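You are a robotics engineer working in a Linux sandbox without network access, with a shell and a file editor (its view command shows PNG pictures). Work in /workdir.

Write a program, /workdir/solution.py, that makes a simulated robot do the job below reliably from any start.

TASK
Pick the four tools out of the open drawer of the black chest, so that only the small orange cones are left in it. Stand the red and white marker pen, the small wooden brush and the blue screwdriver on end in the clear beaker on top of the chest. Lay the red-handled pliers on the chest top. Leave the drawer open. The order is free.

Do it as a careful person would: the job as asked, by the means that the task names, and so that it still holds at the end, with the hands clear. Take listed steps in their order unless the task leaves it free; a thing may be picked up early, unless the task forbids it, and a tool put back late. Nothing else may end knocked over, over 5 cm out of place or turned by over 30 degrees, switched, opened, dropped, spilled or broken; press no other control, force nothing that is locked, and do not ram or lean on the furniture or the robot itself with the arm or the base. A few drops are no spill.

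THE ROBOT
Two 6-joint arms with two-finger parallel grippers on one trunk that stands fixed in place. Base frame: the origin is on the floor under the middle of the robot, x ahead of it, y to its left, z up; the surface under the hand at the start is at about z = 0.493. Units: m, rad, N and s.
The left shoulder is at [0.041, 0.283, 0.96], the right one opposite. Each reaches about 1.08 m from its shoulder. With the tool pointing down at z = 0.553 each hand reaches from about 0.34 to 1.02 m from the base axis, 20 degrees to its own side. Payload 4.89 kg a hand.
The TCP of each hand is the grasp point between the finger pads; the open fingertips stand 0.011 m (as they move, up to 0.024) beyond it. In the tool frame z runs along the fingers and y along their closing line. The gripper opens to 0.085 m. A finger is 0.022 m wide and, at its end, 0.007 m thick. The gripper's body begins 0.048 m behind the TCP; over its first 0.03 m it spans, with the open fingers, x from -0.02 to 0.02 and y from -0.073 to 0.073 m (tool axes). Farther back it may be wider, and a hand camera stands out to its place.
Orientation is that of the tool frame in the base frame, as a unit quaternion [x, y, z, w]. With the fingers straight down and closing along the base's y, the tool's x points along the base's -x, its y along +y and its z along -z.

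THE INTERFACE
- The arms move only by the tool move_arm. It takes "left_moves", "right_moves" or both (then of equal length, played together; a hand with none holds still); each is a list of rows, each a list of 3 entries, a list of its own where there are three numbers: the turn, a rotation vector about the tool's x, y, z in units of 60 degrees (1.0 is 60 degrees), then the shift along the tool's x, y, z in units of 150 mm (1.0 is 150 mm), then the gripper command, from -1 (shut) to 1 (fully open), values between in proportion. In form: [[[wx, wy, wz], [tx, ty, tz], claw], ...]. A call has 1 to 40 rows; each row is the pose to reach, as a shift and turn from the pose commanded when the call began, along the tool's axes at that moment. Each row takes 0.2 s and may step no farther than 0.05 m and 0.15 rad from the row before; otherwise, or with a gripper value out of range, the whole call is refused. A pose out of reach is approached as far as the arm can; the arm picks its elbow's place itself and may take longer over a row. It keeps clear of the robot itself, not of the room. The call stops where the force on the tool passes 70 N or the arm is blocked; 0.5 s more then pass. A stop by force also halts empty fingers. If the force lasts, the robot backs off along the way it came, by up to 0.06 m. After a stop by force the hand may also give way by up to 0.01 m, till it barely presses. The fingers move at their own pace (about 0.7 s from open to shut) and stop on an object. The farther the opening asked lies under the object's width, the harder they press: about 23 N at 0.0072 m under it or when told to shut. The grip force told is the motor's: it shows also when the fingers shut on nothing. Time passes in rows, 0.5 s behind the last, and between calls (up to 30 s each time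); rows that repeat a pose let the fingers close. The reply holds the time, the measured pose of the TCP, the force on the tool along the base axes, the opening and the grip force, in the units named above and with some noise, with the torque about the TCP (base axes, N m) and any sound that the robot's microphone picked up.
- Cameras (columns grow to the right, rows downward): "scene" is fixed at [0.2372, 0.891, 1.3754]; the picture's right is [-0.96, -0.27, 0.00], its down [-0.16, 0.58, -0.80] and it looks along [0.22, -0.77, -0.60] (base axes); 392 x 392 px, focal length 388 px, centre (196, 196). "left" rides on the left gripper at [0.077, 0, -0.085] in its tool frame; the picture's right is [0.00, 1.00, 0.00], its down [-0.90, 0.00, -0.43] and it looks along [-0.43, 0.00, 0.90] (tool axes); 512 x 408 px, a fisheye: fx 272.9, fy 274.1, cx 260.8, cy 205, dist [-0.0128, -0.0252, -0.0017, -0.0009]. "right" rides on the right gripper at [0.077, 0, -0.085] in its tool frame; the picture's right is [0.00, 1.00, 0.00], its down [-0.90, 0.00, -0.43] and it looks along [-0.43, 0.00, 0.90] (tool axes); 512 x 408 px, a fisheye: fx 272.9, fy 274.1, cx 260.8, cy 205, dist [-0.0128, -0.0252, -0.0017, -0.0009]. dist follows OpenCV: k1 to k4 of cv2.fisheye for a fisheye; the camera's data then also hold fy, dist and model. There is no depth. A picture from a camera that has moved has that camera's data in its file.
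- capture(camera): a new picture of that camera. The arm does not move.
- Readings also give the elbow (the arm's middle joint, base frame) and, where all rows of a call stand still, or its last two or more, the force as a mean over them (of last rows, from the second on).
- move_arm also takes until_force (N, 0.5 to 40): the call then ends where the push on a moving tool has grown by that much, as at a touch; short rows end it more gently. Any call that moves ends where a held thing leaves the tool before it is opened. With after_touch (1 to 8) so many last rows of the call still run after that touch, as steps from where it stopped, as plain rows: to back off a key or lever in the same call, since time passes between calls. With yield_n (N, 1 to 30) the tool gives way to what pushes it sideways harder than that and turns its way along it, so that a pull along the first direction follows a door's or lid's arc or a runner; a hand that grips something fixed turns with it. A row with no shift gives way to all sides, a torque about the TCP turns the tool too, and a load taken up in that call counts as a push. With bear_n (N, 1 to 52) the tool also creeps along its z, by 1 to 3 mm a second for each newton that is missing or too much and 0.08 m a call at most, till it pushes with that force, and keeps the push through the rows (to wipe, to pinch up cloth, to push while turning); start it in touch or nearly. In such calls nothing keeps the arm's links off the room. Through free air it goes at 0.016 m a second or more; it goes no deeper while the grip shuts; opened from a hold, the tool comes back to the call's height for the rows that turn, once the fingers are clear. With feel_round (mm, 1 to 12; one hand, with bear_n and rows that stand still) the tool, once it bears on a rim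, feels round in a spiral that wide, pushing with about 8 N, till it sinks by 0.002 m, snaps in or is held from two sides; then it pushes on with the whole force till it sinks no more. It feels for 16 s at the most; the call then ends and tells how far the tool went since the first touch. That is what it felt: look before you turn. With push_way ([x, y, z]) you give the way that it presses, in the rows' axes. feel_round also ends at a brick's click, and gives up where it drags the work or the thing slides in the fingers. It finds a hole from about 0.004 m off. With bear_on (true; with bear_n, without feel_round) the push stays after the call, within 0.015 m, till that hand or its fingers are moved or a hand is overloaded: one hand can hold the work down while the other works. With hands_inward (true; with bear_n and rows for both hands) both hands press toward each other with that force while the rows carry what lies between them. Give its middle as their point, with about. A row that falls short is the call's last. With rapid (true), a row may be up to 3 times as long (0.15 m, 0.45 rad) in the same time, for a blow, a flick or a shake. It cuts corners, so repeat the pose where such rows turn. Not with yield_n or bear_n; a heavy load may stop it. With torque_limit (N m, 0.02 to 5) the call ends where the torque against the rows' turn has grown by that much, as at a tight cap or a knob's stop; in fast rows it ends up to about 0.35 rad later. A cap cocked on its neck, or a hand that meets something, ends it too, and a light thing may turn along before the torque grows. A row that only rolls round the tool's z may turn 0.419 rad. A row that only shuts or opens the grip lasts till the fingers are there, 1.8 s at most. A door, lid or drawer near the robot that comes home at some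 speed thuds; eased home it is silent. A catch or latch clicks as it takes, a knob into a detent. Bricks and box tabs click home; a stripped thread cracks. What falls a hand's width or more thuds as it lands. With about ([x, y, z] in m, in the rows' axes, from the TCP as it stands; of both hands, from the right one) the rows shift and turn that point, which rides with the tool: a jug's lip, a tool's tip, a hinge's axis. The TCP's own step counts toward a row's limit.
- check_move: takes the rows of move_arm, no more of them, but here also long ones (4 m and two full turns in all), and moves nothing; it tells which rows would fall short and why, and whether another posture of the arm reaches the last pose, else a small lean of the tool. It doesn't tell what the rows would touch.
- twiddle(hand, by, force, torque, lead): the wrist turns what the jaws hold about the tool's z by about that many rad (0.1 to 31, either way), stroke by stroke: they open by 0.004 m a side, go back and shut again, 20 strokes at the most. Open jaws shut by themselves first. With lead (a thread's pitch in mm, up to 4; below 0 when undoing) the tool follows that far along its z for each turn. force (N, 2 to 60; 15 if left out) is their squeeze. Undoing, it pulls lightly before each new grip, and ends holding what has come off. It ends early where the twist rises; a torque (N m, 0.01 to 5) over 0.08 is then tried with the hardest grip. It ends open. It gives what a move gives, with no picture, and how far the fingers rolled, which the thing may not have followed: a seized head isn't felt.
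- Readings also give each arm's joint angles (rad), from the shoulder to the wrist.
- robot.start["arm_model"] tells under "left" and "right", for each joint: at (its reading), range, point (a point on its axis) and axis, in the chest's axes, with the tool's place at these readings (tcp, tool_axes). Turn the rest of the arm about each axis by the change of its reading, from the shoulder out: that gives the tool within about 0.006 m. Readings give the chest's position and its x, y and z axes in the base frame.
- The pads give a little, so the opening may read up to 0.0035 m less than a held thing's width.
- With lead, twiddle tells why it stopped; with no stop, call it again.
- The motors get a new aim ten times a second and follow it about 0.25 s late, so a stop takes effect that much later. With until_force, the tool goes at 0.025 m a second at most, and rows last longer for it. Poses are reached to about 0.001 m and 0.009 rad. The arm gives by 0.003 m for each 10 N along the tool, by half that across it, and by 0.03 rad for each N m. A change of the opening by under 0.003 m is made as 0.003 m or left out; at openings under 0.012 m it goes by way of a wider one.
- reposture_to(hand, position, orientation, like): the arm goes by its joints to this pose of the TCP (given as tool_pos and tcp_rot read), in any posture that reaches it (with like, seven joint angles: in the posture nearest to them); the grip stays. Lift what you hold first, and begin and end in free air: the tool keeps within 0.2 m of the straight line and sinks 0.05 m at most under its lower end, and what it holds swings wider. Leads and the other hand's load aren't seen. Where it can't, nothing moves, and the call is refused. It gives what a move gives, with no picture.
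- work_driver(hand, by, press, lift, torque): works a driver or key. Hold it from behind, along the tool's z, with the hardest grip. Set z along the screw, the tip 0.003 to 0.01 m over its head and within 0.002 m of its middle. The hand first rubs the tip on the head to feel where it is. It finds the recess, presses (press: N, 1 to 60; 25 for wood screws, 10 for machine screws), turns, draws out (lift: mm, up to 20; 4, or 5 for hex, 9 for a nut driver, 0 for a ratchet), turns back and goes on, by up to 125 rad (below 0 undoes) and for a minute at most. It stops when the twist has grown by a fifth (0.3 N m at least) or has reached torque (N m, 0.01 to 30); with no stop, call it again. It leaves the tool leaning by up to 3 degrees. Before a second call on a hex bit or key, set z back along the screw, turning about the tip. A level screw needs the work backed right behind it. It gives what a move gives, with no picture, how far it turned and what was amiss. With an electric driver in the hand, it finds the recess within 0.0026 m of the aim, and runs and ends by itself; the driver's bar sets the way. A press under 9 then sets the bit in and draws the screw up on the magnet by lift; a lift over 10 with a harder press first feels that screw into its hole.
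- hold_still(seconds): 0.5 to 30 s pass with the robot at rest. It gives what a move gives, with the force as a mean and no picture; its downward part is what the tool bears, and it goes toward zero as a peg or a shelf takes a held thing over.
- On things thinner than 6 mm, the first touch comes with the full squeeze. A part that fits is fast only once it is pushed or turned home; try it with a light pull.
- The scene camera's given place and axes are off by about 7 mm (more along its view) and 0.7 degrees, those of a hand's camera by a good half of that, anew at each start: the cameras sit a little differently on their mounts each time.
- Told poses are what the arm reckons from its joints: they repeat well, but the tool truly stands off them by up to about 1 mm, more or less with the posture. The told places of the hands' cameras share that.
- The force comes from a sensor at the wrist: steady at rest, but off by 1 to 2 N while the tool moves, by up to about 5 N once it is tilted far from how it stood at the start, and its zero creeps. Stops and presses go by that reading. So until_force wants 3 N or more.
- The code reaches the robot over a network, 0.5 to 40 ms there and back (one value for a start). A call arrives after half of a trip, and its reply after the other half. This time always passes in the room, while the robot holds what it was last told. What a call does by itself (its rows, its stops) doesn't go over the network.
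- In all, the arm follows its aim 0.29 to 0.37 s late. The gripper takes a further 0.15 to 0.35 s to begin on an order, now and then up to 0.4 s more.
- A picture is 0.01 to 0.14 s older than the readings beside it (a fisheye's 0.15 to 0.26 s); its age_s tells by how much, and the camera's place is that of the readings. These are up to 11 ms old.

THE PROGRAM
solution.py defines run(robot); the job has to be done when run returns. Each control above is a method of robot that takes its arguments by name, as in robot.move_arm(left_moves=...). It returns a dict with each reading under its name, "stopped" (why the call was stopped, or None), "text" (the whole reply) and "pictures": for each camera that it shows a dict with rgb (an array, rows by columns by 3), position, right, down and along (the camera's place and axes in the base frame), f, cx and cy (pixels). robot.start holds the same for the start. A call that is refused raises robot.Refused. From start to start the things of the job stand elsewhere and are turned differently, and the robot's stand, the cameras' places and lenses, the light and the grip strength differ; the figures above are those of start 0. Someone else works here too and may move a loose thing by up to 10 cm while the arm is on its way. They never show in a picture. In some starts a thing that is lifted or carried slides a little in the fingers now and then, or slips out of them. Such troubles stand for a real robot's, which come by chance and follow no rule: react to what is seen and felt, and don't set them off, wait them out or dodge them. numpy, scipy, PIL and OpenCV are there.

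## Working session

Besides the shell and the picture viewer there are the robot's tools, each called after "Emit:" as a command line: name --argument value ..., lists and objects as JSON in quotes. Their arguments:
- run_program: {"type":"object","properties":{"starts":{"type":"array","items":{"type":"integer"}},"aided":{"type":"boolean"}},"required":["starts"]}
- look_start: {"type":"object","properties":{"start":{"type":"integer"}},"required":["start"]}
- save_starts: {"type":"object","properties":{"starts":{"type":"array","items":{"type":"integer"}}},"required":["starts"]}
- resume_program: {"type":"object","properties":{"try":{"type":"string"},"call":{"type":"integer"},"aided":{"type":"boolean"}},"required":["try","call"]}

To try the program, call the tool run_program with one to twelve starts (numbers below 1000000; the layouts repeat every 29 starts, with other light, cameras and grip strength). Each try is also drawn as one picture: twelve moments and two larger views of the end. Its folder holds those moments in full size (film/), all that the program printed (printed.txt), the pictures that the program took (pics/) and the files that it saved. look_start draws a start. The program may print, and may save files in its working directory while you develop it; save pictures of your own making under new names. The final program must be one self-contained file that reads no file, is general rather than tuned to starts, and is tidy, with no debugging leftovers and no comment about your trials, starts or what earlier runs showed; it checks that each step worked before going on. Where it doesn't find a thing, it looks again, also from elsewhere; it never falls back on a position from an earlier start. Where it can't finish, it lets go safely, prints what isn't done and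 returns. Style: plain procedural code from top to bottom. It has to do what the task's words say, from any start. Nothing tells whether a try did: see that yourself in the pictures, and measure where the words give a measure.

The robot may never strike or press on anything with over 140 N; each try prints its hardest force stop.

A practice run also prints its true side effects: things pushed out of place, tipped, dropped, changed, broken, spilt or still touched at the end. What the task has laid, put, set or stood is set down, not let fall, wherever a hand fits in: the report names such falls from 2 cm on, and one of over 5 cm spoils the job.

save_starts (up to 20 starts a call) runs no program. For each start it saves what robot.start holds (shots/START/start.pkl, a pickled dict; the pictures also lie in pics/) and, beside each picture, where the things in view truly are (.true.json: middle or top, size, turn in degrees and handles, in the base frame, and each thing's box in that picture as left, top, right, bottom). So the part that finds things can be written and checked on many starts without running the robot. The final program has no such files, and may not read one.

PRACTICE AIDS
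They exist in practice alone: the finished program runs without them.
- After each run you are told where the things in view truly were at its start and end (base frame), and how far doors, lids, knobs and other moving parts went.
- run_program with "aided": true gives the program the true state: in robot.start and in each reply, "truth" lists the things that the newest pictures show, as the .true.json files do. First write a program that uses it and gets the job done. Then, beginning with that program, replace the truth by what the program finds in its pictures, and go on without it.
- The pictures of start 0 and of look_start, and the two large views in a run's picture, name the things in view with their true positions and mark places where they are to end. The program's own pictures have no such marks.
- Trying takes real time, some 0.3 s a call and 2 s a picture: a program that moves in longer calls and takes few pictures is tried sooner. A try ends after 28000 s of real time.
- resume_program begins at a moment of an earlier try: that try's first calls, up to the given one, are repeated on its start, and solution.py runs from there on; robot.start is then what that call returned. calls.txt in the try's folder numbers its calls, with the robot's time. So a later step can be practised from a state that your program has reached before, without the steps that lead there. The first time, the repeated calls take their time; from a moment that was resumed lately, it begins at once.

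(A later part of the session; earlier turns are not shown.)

```bash
cd /workdir && ls && wc -l parts/* && cat parts/1_head.py parts/1z_log.py parts/2_arm.py
```

```text
__pycache__
build.sh
draw.py
dump.py
lib.py
m1.py
m2.py
m3.py
m4.py
mounts.pkl
off.py
parts
pics
pics.py
runs
shots
show.py
sol.py
solution.py
start0
t1.py
t2.py
t3.py
t4.py
t5.py
t6.py
t7.py
v
  126 parts/1_head.py
    5 parts/1z_log.py
  316 parts/2_arm.py
   72 parts/3_see.py
  190 parts/3b_things.py
   86 parts/4_look.py
  266 parts/5_plan.py
  163 parts/6_act.py
   38 parts/9_run.py
   33 parts/x_collect.py
   54 parts/x_drag.py
 1349 total
"""Clear four tools out of an open drawer: three stand in a beaker, the pliers lie on the chest top.

The program finds the chest, calibrates the hand cameras on the cones, and then works on one tool at a
time: look, plan against a model of the hand and the furniture, act, and check by grip and by sight.
"""
import functools
import itertools
from types import SimpleNamespace as Record

import cv2
import numpy as np
from scipy import fft
from scipy.ndimage import map_coordinates
from scipy.optimize import least_squares, minimize
from scipy.spatial.transform import Rotation

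UP = np.array([0.0, 0.0, 1.0])
HANDS = ("right", "left")
CELL = 0.001
GLARE = 0.004  # by so much the white drawer looks wider than it is from the start pose

# The furniture, in m. Its frame has the origin under the middle of the chest top and x into the chest.
FLOOR, TOP = 0.493, 0.820
WALL_TOP, PANEL_TOP, OPENING_TOP = 0.602, 0.634, 0.638
CHEST_FRONT, DRAWER_SIDE, DRAWER_DEPTH, DRAWER_WALL = -0.215, 0.593, 0.352, 0.016
ROOM_BOXES = [
    ((-0.217, -0.650, 0.636), (0.220, 0.650, 0.800)),    # upper drawer
    ((-0.228, -0.650, 0.795), (0.220, 0.650, 0.805)),    # edge of the chest top
    ((-0.259, -0.095, 0.700), (-0.210, 0.095, 0.735)),   # upper drawer's handle
    ((-0.245, -1.200, 0.000), (0.260, -0.662, 1.115)),   # cabinet
    ((0.030, -0.268, 0.940), (0.130, 0.720, 1.560)),     # monitor
    ((-0.035, -0.025, 0.800), (0.200, 0.460, 0.832)),    # monitor's foot
    ((0.230, -2.000, 0.000), (0.400, 2.000, 2.500)),     # wall behind
    ((-2.000, 0.700, 0.000), (0.400, 0.900, 2.500)),     # wall to the left
]
BEAKER_RADIUS, BEAKER_BORE, BEAKER_RIM, BEAKER_BOTTOM = 0.0345, 0.032, 0.914, 0.824

# The things seen from above, as strips (u0, v0, width0, u1, v1, width1, colour), in mm, with u along the
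# thing. Colours are relative to the white drawer floor.
RED, STEEL, WHITE = (0.88, 0.34, 0.34), (0.75, 0.88, 0.98), (1.22, 1.18, 1.10)
BLUE, WOOD, BLACK, ORANGE = (0.22, 0.52, 0.92), (0.68, 0.54, 0.44), (0.28, 0.25, 0.23), (1.05, 0.42, 0.28)
PLIERS_HALF = [(-85, 20.5, 12, -45, 20, 13, RED), (-45, 20, 13, -10, 17.5, 13, RED),
               (-10, 17.5, 13, 17, 14, 14, RED), (17, 13, 9, 33, 7, 9, STEEL)]
SHAPES = {
    "cone": [(-14, 0, 28, 14, 0, 28, ORANGE), (-6, 0, 12, 6, 0, 12, (1.0, 0.58, 0.46))],
    "pliers": PLIERS_HALF + [(a, -b, c, d, -e, f, g) for a, b, c, d, e, f, g in PLIERS_HALF]
    + [(33, 0, 24, 66, 0, 24, STEEL), (66, 0, 24, 86, 0, 9, STEEL)],
    "marker": [(-69, 0, 16, -61, 0, 16, RED), (-61, 0, 16, 17, 0, 16, WHITE), (17, 0, 18.5, 68, 0, 18.5, RED)],
    "screwdriver": [(-69, 0, 12, -45, 0, 12.5, BLUE), (-45, 0, 12.5, -4, 0, 8.5, BLUE), (-4, 0, 8.5, 18, 0, 12, BLUE),
                    (18, 0, 12, 32, 0, 12, (0.25, 0.42, 0.68)), (32, 0, 12, 53, 0, 11, (0.38, 0.58, 0.92)),
                    (53, 0, 7, 60, 0, 5, (1.2, 1.1, 1.0)), (60, 0, 2, 69, 0, 2, (0.8, 0.75, 0.7))],
    "brush": [(-65, 0, 3.5, -20, 0, 8, WOOD), (-20, 0, 8, 24, 0, 7, WOOD), (24, 0, 10, 44, 0, 12, (0.65, 0.8, 0.9)),
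              (44, 0, 12, 65, 0, 14, BLACK)],
}
COLOUR_AXES = np.float32([[0.33, 1.4, 0.0], [0.33, -1.4, 1.2], [0.33, 0.0, -1.2]])
THICKNESS = {"cone": 0.005, "pliers": 0.017, "marker": 0.018, "screwdriver": 0.012, "brush": 0.008}
CONE_HEIGHT = 0.039
# Where to take each tool (u in m): anywhere that carries it, and near the end that stays up in the beaker.
CARRY_SPOTS = {"pliers": (0.005, -0.015), "marker": (0.0, -0.025, -0.05, 0.04, 0.055),
               "screwdriver": (0.02, -0.03, 0.04, -0.048), "brush": (0.005, -0.018, 0.034, -0.04)}
STAND_SPOTS = {"marker": (-0.054,), "screwdriver": (-0.050,), "brush": (0.054,)}
DRAW_SPOTS = {"marker": (0.0, -0.03), "screwdriver": (0.02, -0.045), "brush": (0.034, -0.015)}
TOOLS = ("pliers", "marker", "screwdriver", "brush")

# The arms and hands.
UPPER_ARM, FOREARM, WRIST_OFFSET, WRIST_LINK, HAND_LENGTH = 0.425, 0.392, 0.134, 0.100, 0.242
FULL_OPENING, FINGER_HALF_WIDTH = 0.085, 0.011
FINGER_GAP, RELEASE = 0.0006, 0.010
CAMERA_PLACE = np.array([0.077, 0.0, -0.085])

world = Record()


class Trouble(Exception):
    """A step did not work out; the caller looks again and tries anew."""


# ---------------------------------------------------------------- geometry

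def unit(v):
    return v / np.maximum(np.linalg.norm(v, axis=-1, keepdims=True), 1e-12)


def heading(yaw):
    return np.stack([np.cos(yaw), np.sin(yaw), np.zeros_like(yaw)], -1)


def turn(axis, angle):
    return Rotation.from_rotvec(np.asarray(axis, float) * angle).as_matrix()


def orient(yaw, pitch=0.0):
    """Hand with its camera side toward yaw, the fingers swung from straight down toward that side by pitch."""
    side = heading(np.asarray(yaw, float))
    x, z = side * np.cos(pitch) + UP * np.sin(pitch), side * np.sin(pitch) - UP * np.cos(pitch)
    return np.stack([x, np.cross(z, x), z], -1)


def from_chest(points, chest=None):
    x, y, yaw, _ = world.chest if chest is None else chest
    return np.asarray(points, float) @ turn(UP, yaw).T + [x, y, 0.0]


def to_chest(points):
    x, y, yaw, _ = world.chest
    return (np.asarray(points, float) - [x, y, 0.0]) @ turn(UP, yaw)


def drawer_span():
    """The inner faces of the drawer's front and back wall, along the chest's x."""
    front = world.chest[3] + DRAWER_WALL
    return front, front + DRAWER_DEPTH


def project(picture, points):
    """Pixels of base-frame points; those outside the lens's field land far off the picture."""
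    local = (np.asarray(points, float) - picture.position) @ picture.axes
    radius = np.maximum(np.hypot(local[..., 0], local[..., 1]), 1e-9)
    angle = np.arctan2(radius, local[..., 2])
    k1, k2, k3, k4 = picture.dist
    square = angle * angle
    bent = angle * (1 + square * (k1 + square * (k2 + square * (k3 + square * k4))))
    scale = np.where(angle < 1.02, bent, 100.0) / radius
    return local[..., :2] * scale[..., None] * picture.focal + picture.centre


def log(*words):
    with open("log.txt", "a") as file:
        print(*words, file=file)


# ---------------------------------------------------------------- the arm's shape and its clearance

def finger_reach(opening):
    """How far the fingertips stand beyond the TCP; they swing on links."""
    return np.sqrt(0.0575 ** 2 - (opening / 2 - 0.0057) ** 2) - 0.033


@functools.lru_cache(maxsize=256)
def hand_spheres(opening):
    """The hand as spheres (x, y, z, radius) in the tool frame, and how many of the first are finger pads."""
    half, tip = opening / 2, finger_reach(opening)
    pads, rest = [], []
    for side in (-1, 1):
        pads += [(x, side * (half + 0.0035), tip - 0.0035, 0.0036) for x in (-0.008, -0.003, 0.003, 0.008)]
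        pads += [(x, side * (half + 0.006), tip - back, 0.0064)
                 for x in (-0.005, 0.005) for back in (0.010, 0.020, 0.031)]
        joint = np.array([half + 0.022, tip - 0.046])
        crank = np.array([0.059, -0.062 - 0.27 * opening])
        for y, z in np.linspace(joint, crank, 5):
            rest += [(x, side * y, z, 0.009) for x in (-0.006, 0.006)]
        for y, z in np.linspace([half + 0.008, tip - 0.044], [0.013, -0.070], 3):
            rest += [(x, side * y, z, 0.008) for x in (-0.012, 0.012)]
    rest += [(0.0, y, -0.068, 0.021) for y in (-0.02, 0.0, 0.02)]
    rest += [(0.027 * np.cos(a), 0.027 * np.sin(a), -0.100, 0.012) for a in np.arange(8) * np.pi / 4]
    rest += [(0.0, 0.0, -back, 0.040) for back in np.arange(0.125, 0.20, 0.018)]
    rest += [(0.0, 0.0, -back, 0.044) for back in (0.215, 0.24, 0.262)]
    rest += [(-0.044, y, -back, 0.014) for y in (-0.008, 0.008) for back in (0.086, 0.110)]
    rest += [(0.050, 0.0, -0.110, 0.013), (0.080, 0.0, -0.095, 0.024)]
    return np.array(pads + rest), len(pads)


def wrist_frame(hand, places, pointing):
    """For TCP places and finger directions: the wrist's middle, the arm plane's normal, the wrist link's way."""
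    wrist = places - HAND_LENGTH * pointing
    out = wrist - world.base[hand]
    offset = WRIST_OFFSET if hand == "right" else -WRIST_OFFSET
    swing = np.arctan2(out[:, 1], out[:, 0]) - np.arcsin(offset / np.maximum(np.hypot(out[:, 0], out[:, 1]), 0.14))
    normal = np.stack([-np.sin(swing), np.cos(swing), 0 * swing], 1)
    return wrist, normal, unit(np.cross(pointing, normal)), offset


def twist_of(hand, places, frames):
    """The angle of the last joint."""
    _, _, link, _ = wrist_frame(hand, places, frames[:, :, 2])
    return np.arctan2((link * frames[:, :, 1]).sum(1), -(link * frames[:, :, 0]).sum(1))


def frames_of(hand, places, pointing, twist):
    _, _, link, _ = wrist_frame(hand, places, pointing)
    x = -link * np.cos(twist)[:, None] - np.cross(pointing, link) * np.sin(twist)[:, None]
    return np.stack([x, np.cross(pointing, x), pointing], 2)


def posture(hand, places, frames):
    """Whether the arm reaches each pose with its elbow up, and its links as sphere middles and radii."""
    pointing, base = frames[:, :, 2], world.base[hand]
    wrist, normal, link, offset = wrist_frame(hand, places, pointing)
    ahead = np.cross(normal, UP)
    knee = wrist - WRIST_LINK * link
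    forearm_end = knee - offset * normal
    out, rise = ((forearm_end - base) * ahead).sum(1), forearm_end[:, 2] - base[2]
    cosine = (out ** 2 + rise ** 2 - UPPER_ARM ** 2 - FOREARM ** 2) / (2 * UPPER_ARM * FOREARM)
    bend = np.arccos(np.clip(cosine, -1, 1))
    lift = np.arctan2(out, rise) - np.arctan2(FOREARM * np.sin(bend), UPPER_ARM + FOREARM * np.cos(bend))
    nod = lift + bend + np.arctan2(link[:, 2], (link * ahead).sum(1))
    elbow = base + UPPER_ARM * (np.sin(lift)[:, None] * ahead + np.cos(lift)[:, None] * UP)
    reached = ((bend > 0.25) & (bend < 2.7) & (lift < 1.85) & (nod > -1.0) & (nod < 4.2) & (out > 0.15)
               & (np.abs((normal * pointing).sum(1)) < 0.92) & (np.abs(twist_of(hand, places, frames)) < 2.95))
    links = [(wrist, knee, 3, 0.045), (knee, forearm_end, 4, 0.050), (forearm_end, elbow, 9, 0.046),
             (elbow, elbow + offset * normal, 3, 0.065)]
    middles = np.concatenate([np.linspace(a, b, n, axis=1) for a, b, n, _ in links], 1)
    return reached, middles, np.concatenate([np.full(n, r) for _, _, n, r in links])


@functools.lru_cache(maxsize=None)
def outline(name):
    """A thing as a chain of discs (u, v, radius) in m."""
    discs = []
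    for u0, v0, w0, u1, v1, w1, _ in SHAPES[name]:
        inset = min((w0 + w1) / 8, (u1 - u0) / 2)
        discs += list(np.linspace((u0 + inset, v0, w0 / 2), (u1 - inset, v1, w1 / 2), 2 + int((u1 - u0) / 12)))
    return np.array(discs) / 1000


def lay_out(thing, points):
    """Base-frame places of points (u, v) of a lying thing, at its middle height."""
    points = np.asarray(points, float)
    return thing.place + points[..., :1] * heading(thing.yaw) + points[..., 1:2] * heading(thing.yaw + np.pi / 2)


def posts(without=()):
    """The loose things as upright cylinders (x, y, radius, top)."""
    rows = [(9.0, 9.0, 0.0, 0.0)]
    for cone in world.cones:
        rows += [(*cone.place[:2], 0.021, FLOOR + 0.005), (*cone.place[:2], 0.012, FLOOR + CONE_HEIGHT)]
    for name, thing in world.lying.items():
        if name not in without:
            discs = outline(name)
            top = thing.place[2] + THICKNESS[name] / 2
            rows += [(x, y, r, top) for (x, y, _), r in zip(lay_out(thing, discs), discs[:, 2])]
    if world.beaker is not None and "beaker" not in without:
        rows.append((*world.beaker[:2], 0.052, TOP + 0.145) if world.stood else (*world.beaker[:2], 0.04, BEAKER_RIM))
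    return np.array(rows)


def furniture():
    """Boxes (low corner, high corner) in the chest's frame. The first two are the surfaces that things lie on."""
    front, back = drawer_span()
    side, wall = DRAWER_SIDE, DRAWER_WALL
    return np.array([
        ((front, -side, 0.0), (back, side, FLOOR)),
        ((-0.226, -0.65, 0.80), (0.22, 0.65, TOP)),
        ((front - wall - 0.019, -0.65, 0.0), (front - wall, 0.65, PANEL_TOP)),
        ((front - wall, -side, 0.0), (front, side, WALL_TOP)),
        ((back, -side, 0.0), (0.22, side, OPENING_TOP)),
        ((front - wall, -side - wall, 0.0), (back, -side, WALL_TOP)),
        ((front - wall, side, 0.0), (back, side + wall, WALL_TOP)),
    ] + ROOM_BOXES)


def box_gaps(points, boxes):
    beyond = np.maximum(boxes[:, 0] - points[..., None, :], points[..., None, :] - boxes[:, 1])
    return np.linalg.norm(np.maximum(beyond, 0), axis=-1) + np.minimum(beyond.max(-1), 0)


def post_gaps(points, columns):
    aside = np.hypot(points[..., 0, None] - columns[:, 0], points[..., 1, None] - columns[:, 1]) - columns[:, 2]
    above = points[..., 2, None] - columns[:, 3]
    return np.hypot(np.maximum(aside, 0), np.maximum(above, 0)) + np.minimum(np.maximum(aside, above), 0)


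def parking(hand):
    """The pose, high up and aside, in which a hand waits while the other works."""
    base = world.base[hand]
    return np.array([base[0] + 0.40, base[1] * 1.15, base[2] + 0.2]), orient(np.pi)


def clearance(hand, places, frames, opening, without=(), load=None, touching=False):
    """The least gap between the arm (with its load's spheres) and all else, for each pose; -1 if out of reach.

    With touching, the finger pads and the load may meet the surface under them."""
    places, frames = np.reshape(places, (-1, 3)), np.reshape(frames, (-1, 3, 3))
    spheres, low = hand_spheres(opening)
    if load is not None:
        spheres, low = np.vstack([load, spheres]), low + len(load)
    boxes, columns = furniture().astype(np.float32), posts(without).astype(np.float32)
    other = HANDS[hand == "right"]
    other_place, other_frame = parking(other)
    _, other_links, _ = posture(other, other_place[None], other_frame[None])
    other_arm = np.vstack([other_links[0], other_place - np.outer([0.0, 0.08, 0.16], other_frame[:, 2])])
    reached, links, link_radii = posture(hand, places, frames)
    result = np.full(len(places), -1.0)
    radii = np.concatenate([spheres[:, 3], link_radii])
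    for chunk in np.array_split(np.flatnonzero(reached), 1 + reached.sum() // 200):
        parts = places[chunk, None] + spheres[:, :3] @ frames[chunk].transpose(0, 2, 1)
        points = np.concatenate([parts, links[chunk]], 1)
        gaps = box_gaps(to_chest(points).astype(np.float32), boxes)
        if touching:
            gaps[:, :low, :2] = 1.0
        gaps = np.minimum(gaps.min(2), post_gaps(points.astype(np.float32), columns).min(2))
        outer = np.concatenate([parts[:, -1:], places[chunk, None], links[chunk]], 1)
        to_other = np.linalg.norm(outer[:, :, None] - other_arm, axis=-1).min((1, 2)) - 0.16
        to_self = np.linalg.norm(outer[:, :2, None] - links[chunk, None, 6:16], axis=-1).min((1, 2)) - 0.09
        result[chunk] = np.minimum((gaps - radii).min(1), np.minimum(to_other, to_self))
    return result


# ---------------------------------------------------------------- moving

def pose_of(hand):
    return np.array(world.reading[hand + "_tool_pos"]), Rotation.from_quat(world.reading[hand + "_tcp_rot"]).as_matrix()


def opening_of(hand):
    return world.reading[hand + "_gripper_width"]


def follow(hand, places, frames, **options):
    """Send the poses as rows. Returns why the robot stopped early, or None."""
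    claw = float(np.clip(2 * world.asked[hand] / FULL_OPENING - 1, -1, 1))
    first = 0
    while first < len(places):
        here, frame = pose_of(hand)
        rows = []
        for place, goal in zip(places[first:first + 40], frames[first:first + 40]):
            swing = Rotation.from_matrix(frame.T @ goal).as_rotvec()
            if rows and np.linalg.norm(swing) > 2.8:
                break
            rows.append([(swing / (np.pi / 3)).tolist(), ((place - here) @ frame / 0.15).tolist(), claw])
        first += len(rows)
        world.reading = world.robot.move_arm(**{hand + "_moves": rows}, **options)
        log('   ', hand, len(rows), options, 't', round(world.reading['time']), np.round(pose_of(hand)[0], 4), np.round(world.reading[hand + '_ft_force'], 1), round(opening_of(hand), 4), str(world.reading['stopped'])[:200 if 'changed by as much' not in str(world.reading['stopped']) else 18])
        if world.reading["stopped"]:
            return world.reading["stopped"]
        if np.linalg.norm(pose_of(hand)[0] - places[first - 1]) > 0.008:
            return "fell short"
    return None


def stretch(hand, start, end, step, turn_step):
    """Poses along a straight line, with the last joint turning evenly; start and end are (place, pointing, twist)."""
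    angle = np.arccos(np.clip(start[1] @ end[1], -1, 1)) + abs(end[2] - start[2])
    count = int(np.ceil(max(np.linalg.norm(end[0] - start[0]) / step, angle / turn_step, 1e-6)))
    share = np.arange(1, count + 1) / count
    places = start[0] + np.outer(share, end[0] - start[0])
    pointing = unit(start[1] + np.outer(share, end[1] - start[1]))
    return places, frames_of(hand, places, pointing, start[2] + share * (end[2] - start[2]))


def route(hand, stations, step, turn_step):
    legs = [stretch(hand, a, b, step, turn_step) for a, b in zip(stations, stations[1:])]
    return np.vstack([leg[0] for leg in legs]), np.vstack([leg[1] for leg in legs])


def station(hand, place, frame):
    return np.asarray(place, float), frame[:, 2], twist_of(hand, np.reshape(place, (1, 3)), frame[None])[0]


def slide(hand, place, frame=None, step=0.01, **options):
    """A short straight move in rows of the given length."""
    here, own = pose_of(hand)
    swing = Rotation.from_matrix(own.T @ (own if frame is None else frame)).as_rotvec()
    count = int(np.ceil(max(np.linalg.norm(place - here) / step, np.linalg.norm(swing) / min(8 * step, 0.1), 1e-6)))
    share = np.arange(1, count + 1) / count
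    frames = own @ Rotation.from_rotvec(np.outer(share, swing)).as_matrix()
    return follow(hand, here + np.outer(share, place - here), frames, **options)


def set_opening(hand, opening):
    world.asked[hand] = opening
    place, frame = pose_of(hand)
    return follow(hand, [place] * 4, [frame] * 4)


def ways_between(start, end):
    """Lists of stations from start to end: straight, or by way of higher places and the lane over the drawer."""
    def raised(stop, height, in_lane, upright):
        local = to_chest(stop[0])
        place = from_chest([drawer_span()[0] + 0.14 if in_lane else local[0], local[1], max(height, local[2])])
        return place, -UP if upright else stop[1], stop[2]

    yield [start, end]
    for height in (0.56, 0.60, 0.68, 0.76, 0.88, 1.0, 1.08, 1.2):
        for lanes in itertools.product((False, True), repeat=2):
            for upright in (False, True):
                yield [start, raised(start, height, lanes[0], upright), raised(end, height, lanes[1], upright), end]
            leave, arrive = raised(start, height, lanes[0], False), raised(end, height, lanes[1], False)
            yield [start, leave, (leave[0], end[1], end[2]), arrive, end]
            yield [start, leave, (arrive[0], start[1], start[2]), arrive, end]
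            corner = from_chest([to_chest(arrive[0])[0], to_chest(leave[0])[1], arrive[0][2]])
            yield [start, leave, (corner, end[1], end[2]), arrive, end]


def fall_risk(places):
    """How much of a way would let a slipping load land on the cones or beside the furniture."""
    local = to_chest(places)
    outside = (local[:, 0] < drawer_span()[0] + 0.03) | (np.abs(local[:, 1]) > DRAWER_SIDE)
    near = np.zeros(len(places), bool)
    for cone in world.cones:
        near |= np.linalg.norm(places[:, :2] - cone.place[:2], axis=1) < 0.06 + 0.15 * (places[:, 2] - FLOOR)
    return 0.1 * (outside | near).sum()


def plan_travel(hand, place, frame, opening, load):
    """The shortest way that keeps well clear, or None."""
    here, own = pose_of(hand)
    start, end = station(hand, here, own), station(hand, place, frame)
    ends = clearance(hand, [here, place], [own, frame], opening, load=load)
    if ends[1] < 0:
        return None
    ways = []
    for stations in ways_between(start, end):
        places, frames = route(hand, stations, 0.025, 0.15)
        cost = 0.025 * len(places)
        if load is not None:
            cost += fall_risk(places + frames @ load[:, :3].mean(0))
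        ways.append((cost, stations, places, frames))
    ways.sort(key=lambda way: way[0])
    for margin in (0.025, 0.010):
        for _, stations, places, frames in ways:
            needed = np.minimum.reduce([np.full(len(places), margin),
                                        ends[0] - 0.002 + 0.1 * np.linalg.norm(places - here, axis=1),
                                        ends[1] - 0.002 + 0.1 * np.linalg.norm(places - place, axis=1)])
            if (clearance(hand, places[::4], frames[::4], opening, load=load) >= needed[::4]).all() \
                    and (clearance(hand, places, frames, opening, load=load) >= needed).all():
                return stations
    return None


def travel(hand, place, frame, opening=None):
    """Go to a pose through free air; the fingers narrow before the way or widen after it."""
    if opening is not None and opening < world.asked[hand] - 0.002:
        set_opening(hand, opening)
    held = world.held.get(hand)
    load = held.spheres if held else None
    stations = plan_travel(hand, place, frame, round(max(opening_of(hand), world.asked[hand]), 3), load)
    if stations is None:
        raise Trouble(f"no free way for the {hand} hand")
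    stopped = follow(hand, *route(hand, stations, 0.02 if held else 0.03, 0.07 if held else 0.09))
    if stopped:
        raise Trouble(f"the {hand} hand stopped on its way: {stopped}")
    if opening is not None and opening > world.asked[hand] + 0.002:
        set_opening(hand, opening)


def park(hand):
    if np.linalg.norm(pose_of(hand)[0] - parking(hand)[0]) > 0.02:
        travel(hand, *parking(hand))


def bring(hand, place, frame, opening=None):
    park(HANDS[hand == "right"])
    world.active = hand
    travel(hand, place, frame, opening)
```

```bash
cd /workdir && cat parts/3_see.py parts/3b_things.py
```

```text
# ---------------------------------------------------------------- seeing

def as_picture(hand, data, opening):
    picture = Record(hand=hand, rgb=data["rgb"], opening=opening, dist=data["dist"],
                     told_position=np.array(data["position"]),
                     told_axes=np.stack([data["right"], data["down"], data["along"]], 1),
                     focal=np.array([data["f"], data["fy"]]), centre=np.array([data["cx"], data["cy"]]))
    return remount(picture, world.mount[hand])


def remount(picture, mount):
    """Apply the camera's mounting error (a shift and a turn in its own axes) to its told pose."""
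    picture.position = picture.told_position + picture.told_axes @ mount[:3]
    picture.axes = picture.told_axes @ turn(mount[3:], 1.0)
    return picture


def snap(hand):
    """A picture from a hand at rest; pictures lag behind the readings."""
    world.reading = world.robot.hold_still(seconds=0.5)
    log('    snap', hand)
    return as_picture(hand, world.robot.capture(camera=hand)["pictures"][hand], opening_of(hand))


def in_view(picture, pixels):
    """Which pixels lie in the picture and are not hidden by the hand's own fingers."""
    column, row = pixels[..., 0], pixels[..., 1]
    height, width = picture.rgb.shape[:2]
    between = (np.abs(column - picture.centre[0]) < 1000 * picture.opening - 7) & (row < picture.centre[1] + 105)
    return (column > 2) & (column < width - 3) & (row > 2) & ((row < picture.centre[1] + 22) | between)


def sample(image, pixels):
    return map_coordinates(image, [pixels[..., 1], pixels[..., 0]], order=1, mode="nearest")


def chest_contrast(chest, pictures, gap):
    """How well the borders of the white drawer lie on edges in the pictures: front, back and sides."""
    along, across = np.linspace(-0.58, 0.58, 40), np.linspace(chest[3] + 0.02, CHEST_FRONT - 0.06, 12)
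    total = np.zeros(3)
    for picture in pictures:
        before_panel = picture.position[0] < chest[0] + chest[3]
        edges = [(0, [(chest[3], y, PANEL_TOP if before_panel else WALL_TOP) for y in along], (gap, 0, 0)),
                 (1, [(CHEST_FRONT + GLARE, y, OPENING_TOP) for y in along], (-gap, 0, 0))]
        edges += [(2, [(x, side * (DRAWER_SIDE + DRAWER_WALL), WALL_TOP) for x in across], (0, -side * gap, 0))
                  for side in (-1, 1)]
        for kind, points, inward in edges:
            pixels = project(picture, from_chest([np.add(points, inward), np.subtract(points, inward)], chest))
            inside, outside = sample(picture.whiteness, pixels)
            seen = in_view(picture, pixels).all(0)
            total[kind] += (np.tanh(inside - outside) * seen).mean()
    return total


def find_chest(pictures, guess=None):
    """The chest's x, y and yaw, and where the drawer's front panel is along the chest's x."""
    for picture in pictures:
        picture.whiteness = np.log(cv2.GaussianBlur(picture.rgb.astype(np.float32), (0, 0), 0.8).min(2) + 12)
    if guess is None:
        pulled_out = CHEST_FRONT - 0.322
        grid = [(x, y, 0.0, pulled_out) for x in np.arange(0.7, 1.3, 0.01) for y in (0.0, 0.3)]
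        guess = max(grid, key=lambda chest: chest_contrast(chest, pictures, 0.012)[:2].prod()
                    * (chest_contrast(chest, pictures, 0.012)[0] > 0))
        grid = [(guess[0], y, 0.0, pulled_out) for y in np.arange(-0.3, 0.7, 0.006)]
        guess = max(grid, key=lambda chest: chest_contrast(chest, pictures, 0.012).sum())
    for gap in (0.010, 0.004):
        simplex = np.vstack([guess, guess + np.eye(4) * gap])
        guess = minimize(lambda chest: -chest_contrast(chest, pictures, gap).sum(), guess, method="Nelder-Mead",
                         options=dict(initial_simplex=simplex, xatol=2e-4, fatol=1e-3)).x
    return guess, chest_contrast(guess, pictures, 0.010)


def plan_view(picture, height, low, high):
    """The picture laid flat on a level plane at 1 mm a cell, rows along the chest's x; and which cells it sees."""
    local = np.stack(np.meshgrid(np.arange(low[0], high[0], CELL), np.arange(low[1], high[1], CELL), height,
                                 indexing="ij"), -1)[:, :, 0]
    pixels = project(picture, from_chest(local)).astype(np.float32)
    image = cv2.remap(picture.rgb, pixels[..., 0], pixels[..., 1], cv2.INTER_LINEAR, borderMode=cv2.BORDER_REPLICATE)
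    eye = to_chest(picture.position)
    rays = local[::4, ::4] - eye + 1e-9
    hidden = np.zeros(rays.shape[:2], bool)
    for corner, far_corner in furniture()[2:]:
        a, b = (corner - eye) / rays, (far_corner - eye) / rays
        enters, leaves = np.minimum(a, b).max(-1), np.maximum(a, b).min(-1)
        hidden |= (enters < leaves) & (leaves > 0) & (enters < 1 - 0.03 / (eye[2] - height))
    hidden = hidden.repeat(4, 0).repeat(4, 1)[:len(image), :image.shape[1]]
    return image, in_view(picture, pixels) & ~hidden


def contrast_view(picture, surface):
    """A plan view of a surface: three layers of its difference from the bare surface, and one of what is seen."""
    front, back = drawer_span()
    eye, height = to_chest(picture.position), surface + 0.005
    sight = 1.4 * (eye[2] - surface)
    low = np.array([front - 0.03, max(-DRAWER_SIDE - 0.03, eye[1] - sight)])
    high = np.array([back + 0.03, min(DRAWER_SIDE + 0.03, eye[1] + sight)])
    image, seen = plan_view(picture, height, low, high)
    bare = cv2.medianBlur(image, 75).astype(np.float32)
    contrast = np.clip((image - bare) / (bare + 4), -1, 0.4) @ COLOUR_AXES
    layers = np.dstack([contrast, np.ones_like(seen)]) * seen[..., None]
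    return Record(layers=layers.astype(np.float32), low=low, eye=eye, height=height, surface=surface)


@functools.lru_cache(maxsize=None)
def pattern_of(name, yaw, step):
    """A thing's contrast and its shadow's on a grid of step mm, and the weight of each cell.

    The marker's cap counts for less, so that its pale barrel decides which way it lies."""
    half = (24 if name == "cone" else 93) // step
    x, y = np.mgrid[-half:half + 1, -half:half + 1] * step
    u, v = x * np.cos(yaw) + y * np.sin(yaw), y * np.cos(yaw) - x * np.sin(yaw)
    distances = []
    for u0, v0, w0, u1, v1, w1, _ in SHAPES[name]:
        share = np.clip((u - u0) / (u1 - u0), 0, 1)
        aside = np.abs(v - v0 - share * (v1 - v0)) - (w0 + share * (w1 - w0)) / 2
        distances.append(np.maximum(aside, np.maximum(u0 - u, u - u1)))
    outside = np.maximum(np.min(distances, 0), 0)
    contrast = np.dstack([-9 * THICKNESS[name] * np.exp(-outside / 6) * (outside < 6)] * 3)
    for strip, distance in zip(SHAPES[name], distances):
        contrast += np.clip(0.5 - distance / 2, 0, 1)[..., None] * (np.array(strip[6]) - 1 - contrast)
    weight = (outside < 6) * (np.interp(u, (-58, -54, 12, 16), (1.5, 1, 1, 0.25)) if name == "marker" else 1)
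    return (contrast @ COLOUR_AXES).astype(np.float32), weight.astype(np.float32), u, v


def rough_matches(name, view, count):
    """The best few (row, column, yaw) at which a thing's pattern fits a contrast view."""
    step = 3
    layers = cv2.GaussianBlur(view.layers, (0, 0), 1.0)[::step, ::step]
    rows, columns = layers.shape[:2]
    half = len(pattern_of(name, 0.0, step)[0]) // 2
    size = [fft.next_fast_len(n + 2 * half, True) for n in (rows, columns)]
    spectra = fft.rfft2([*layers.transpose(2, 0, 1), (layers[..., :3] ** 2).sum(2)], size)
    yaws = np.radians(np.arange(0, 90, 22.5) if name == "cone" else np.arange(0, 360, 6))
    scores = []
    for yaw in yaws:
        pattern, weight, _, _ = pattern_of(name, yaw, step)
        own = (pattern ** 2).sum(2) * weight
        kernels = np.float32([*pattern.transpose(2, 0, 1) * weight, 0.6 * own, weight])[:, ::-1, ::-1]
        products = spectra * fft.rfft2(kernels, size)
        sums = fft.irfft2([products[:3].sum(0), products[3:].sum(0)], size)[:, half:half + rows, half:half + columns]
        scores.append(2 * sums[0] / (sums[1] + 0.4 * own.sum()))
    best, which = np.max(scores, 0), np.argmax(scores, 0)
    matches = []
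    while len(matches) < count and best.max() > 0.35:
        row, column = np.unravel_index(best.argmax(), best.shape)
        matches.append((row * step, column * step, yaws[which[row, column]]))
        cv2.circle(best, (int(column), int(row)), 30 // step, 0, -1)
    return matches


def fine_match(name, view, guess):
    """Fit a thing's pattern closely, either way round; the score is 1 for a perfect likeness."""
    pattern, weight, u, v = pattern_of(name, 0.0, 1)
    u, v, pattern, weight = u[weight > 0][None], v[weight > 0][None], pattern[weight > 0], weight[weight > 0]
    own = (pattern ** 2).sum(1) * weight

    def likeness(pose):
        row, column, yaw = pose[0], pose[1], pose[2] / 50
        there = cv2.remap(view.layers, np.float32(column + u * np.sin(yaw) + v * np.cos(yaw)),
                          np.float32(row + u * np.cos(yaw) - v * np.sin(yaw)), cv2.INTER_LINEAR)[0]
        contrast, seen = there[:, :3], there[:, 3]
        score = 2 * weight @ (contrast * pattern).sum(1) / (weight @ (contrast ** 2).sum(1) + own @ seen + 1e-3)
        return score * (0.7 + 0.3 * seen.mean()), seen.mean()

    row, column, yaw = guess
    firsts = [(row, column, yaw * 50)]
    if name in ("screwdriver", "marker"):
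        coloured_middle = -8 if name == "screwdriver" else 42
        firsts.append((row + 2 * coloured_middle * np.cos(yaw), column + 2 * coloured_middle * np.sin(yaw),
                       (yaw + np.pi) * 50))
    fits = [minimize(lambda pose: -likeness(pose)[0], first, method="Nelder-Mead",
                     options=dict(initial_simplex=np.vstack([first, first + 2 * np.eye(3)]), xatol=0.05))
            for first in firsts]
    pose = min(fits, key=lambda fit: fit.fun).x
    ray = np.array([*(view.low + pose[:2] * CELL), view.height]) - view.eye
    place = from_chest(view.eye + ray * (view.surface + THICKNESS[name] / 2 - view.eye[2]) / ray[2])
    score, share = likeness(pose)
    return Record(name=name, place=place, yaw=pose[2] / 50 + world.chest[2], surface=view.surface, score=score,
                  seen=share, steepness=-unit(ray)[2], margin=abs(fits[0].fun-fits[-1].fun))


def cell_of(view, thing):
    return (*(to_chest(thing.place)[:2] - view.low) / CELL, thing.yaw - world.chest[2])


def overlap(one, other):
    discs, others = outline(one.name), outline(other.name)
    apart = np.linalg.norm(lay_out(one, discs)[:, None, :2] - lay_out(other, others)[None, :, :2], axis=2)
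    return (apart < discs[:, 2, None] + others[:, 2] - 0.005).sum() > 2


def spot(picture, surface=FLOOR, expected=()):
    """The tools and cones that a picture shows lying on a surface."""
    view = contrast_view(picture, surface)
    candidates = [fine_match(name, view, guess) for name in SHAPES if name not in world.stood
                  for guess in rough_matches(name, view, 8 if name == "cone" else 3)]
    candidates += [fine_match(thing.name, view, cell_of(view, thing)) for thing in expected]
    things = []
    for thing in sorted(candidates, key=lambda thing: 0.15 * (thing.name == "cone") - thing.score):
        taken = any(overlap(thing, other) or thing.name == other.name != "cone" for other in things)
        on_cone = thing.name != "cone" and any(overlap(thing, cone) for cone in world.cones)
        if thing.score > (0.8 if thing.name == "cone" else 0.68) and thing.seen > 0.7 and not (taken or on_cone):
            things.append(thing)
    return things


def fit_mount(pictures, cones):
    """The camera's mounting error, and the cones' places, that make all its pictures of the cones agree."""
    sightings = []
    for picture in pictures:
        view = contrast_view(picture, FLOOR)
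        for index, cone in enumerate(cones):
            seen = fine_match("cone", view, cell_of(view, cone))
            if seen.steepness > 0.85 and seen.score > 0.7 and seen.seen > 0.99:
                sightings.append((picture, index, project(picture, seen.place)))
    if len(sightings) < 10:
        return None
    first = np.concatenate([world.mount[pictures[0].hand]] + [cone.place[:2] for cone in cones])

    def misfit(values):
        for picture in pictures:
            remount(picture, values[:6])
        errors = [project(picture, [*values[6 + 2 * i:8 + 2 * i], cones[i].place[2]]) - pixel
                  for picture, i, pixel in sightings]
        return np.concatenate(errors + [values[:6] / np.repeat([0.006, 0.01], 3), (values - first)[6:] / 0.05])

    fit = least_squares(misfit, first, loss="soft_l1", f_scale=0.5, x_scale=0.003)
    error = np.median(np.abs(misfit(fit.x)[:2 * len(sightings)]))
    return Record(mount=fit.x[:6], places=fit.x[6:].reshape(-1, 2), error=error, count=len(sightings))


def rim_scores(picture, low, high):
    """For each place on the chest top, how much a thin ring at the height of the beaker's rim stands out."""
    border = int(BEAKER_RADIUS / CELL) + 2
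    image, seen = plan_view(picture, BEAKER_RIM, low - border * CELL, high + border * CELL)
    width = max(0.0011, 1.1 * np.linalg.norm(from_chest([*(low + high) / 2, BEAKER_RIM]) - picture.position)
                / picture.focal[0]) / CELL
    image = cv2.GaussianBlur(np.log(image.astype(np.float32) + 20), (0, 0), width)
    xx, xy, yy = [cv2.Sobel(image, -1, dx, dy) * seen[..., None] * width ** 2 for dx, dy in ((0, 2), (1, 1), (2, 0))]
    rows, columns = image.shape[0] - 2 * border, image.shape[1] - 2 * border
    total = np.zeros((rows, columns), np.float32)
    angles = np.linspace(0, np.pi, 32, endpoint=False)
    for angle in angles:
        c, s = float(np.cos(angle)), float(np.sin(angle))
        across, along = c * c * xx + 2 * c * s * xy + s * s * yy, s * s * xx - 2 * c * s * xy + c * c * yy
        ridge = np.tanh((np.abs(across) - 1.5 * np.abs(along)).mean(2) / 0.15)
        for side in (-BEAKER_RADIUS / CELL, BEAKER_RADIUS / CELL):
            shift = np.float32([[1, 0, -border - side * s], [0, 1, -border - side * c]])
            total += cv2.warpAffine(ridge, shift, (columns, rows))
    return total / (2 * len(angles))


def find_rim(pictures, low, high):
    """The beaker's middle within bounds in the chest's frame, its score, and the best score elsewhere."""
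    scores = np.mean([rim_scores(picture, np.array(low), np.array(high)) for picture in pictures], 0)
    scores = cv2.GaussianBlur(scores, (0, 0), 0.7)
    row, column = np.unravel_index(scores.argmax(), scores.shape)
    best = scores[row, column]
    cv2.circle(scores, (int(column), int(row)), 12, 0, -1)
    return from_chest([low[0] + row * CELL, low[1] + column * CELL, BEAKER_RIM]), best, scores.max()
```

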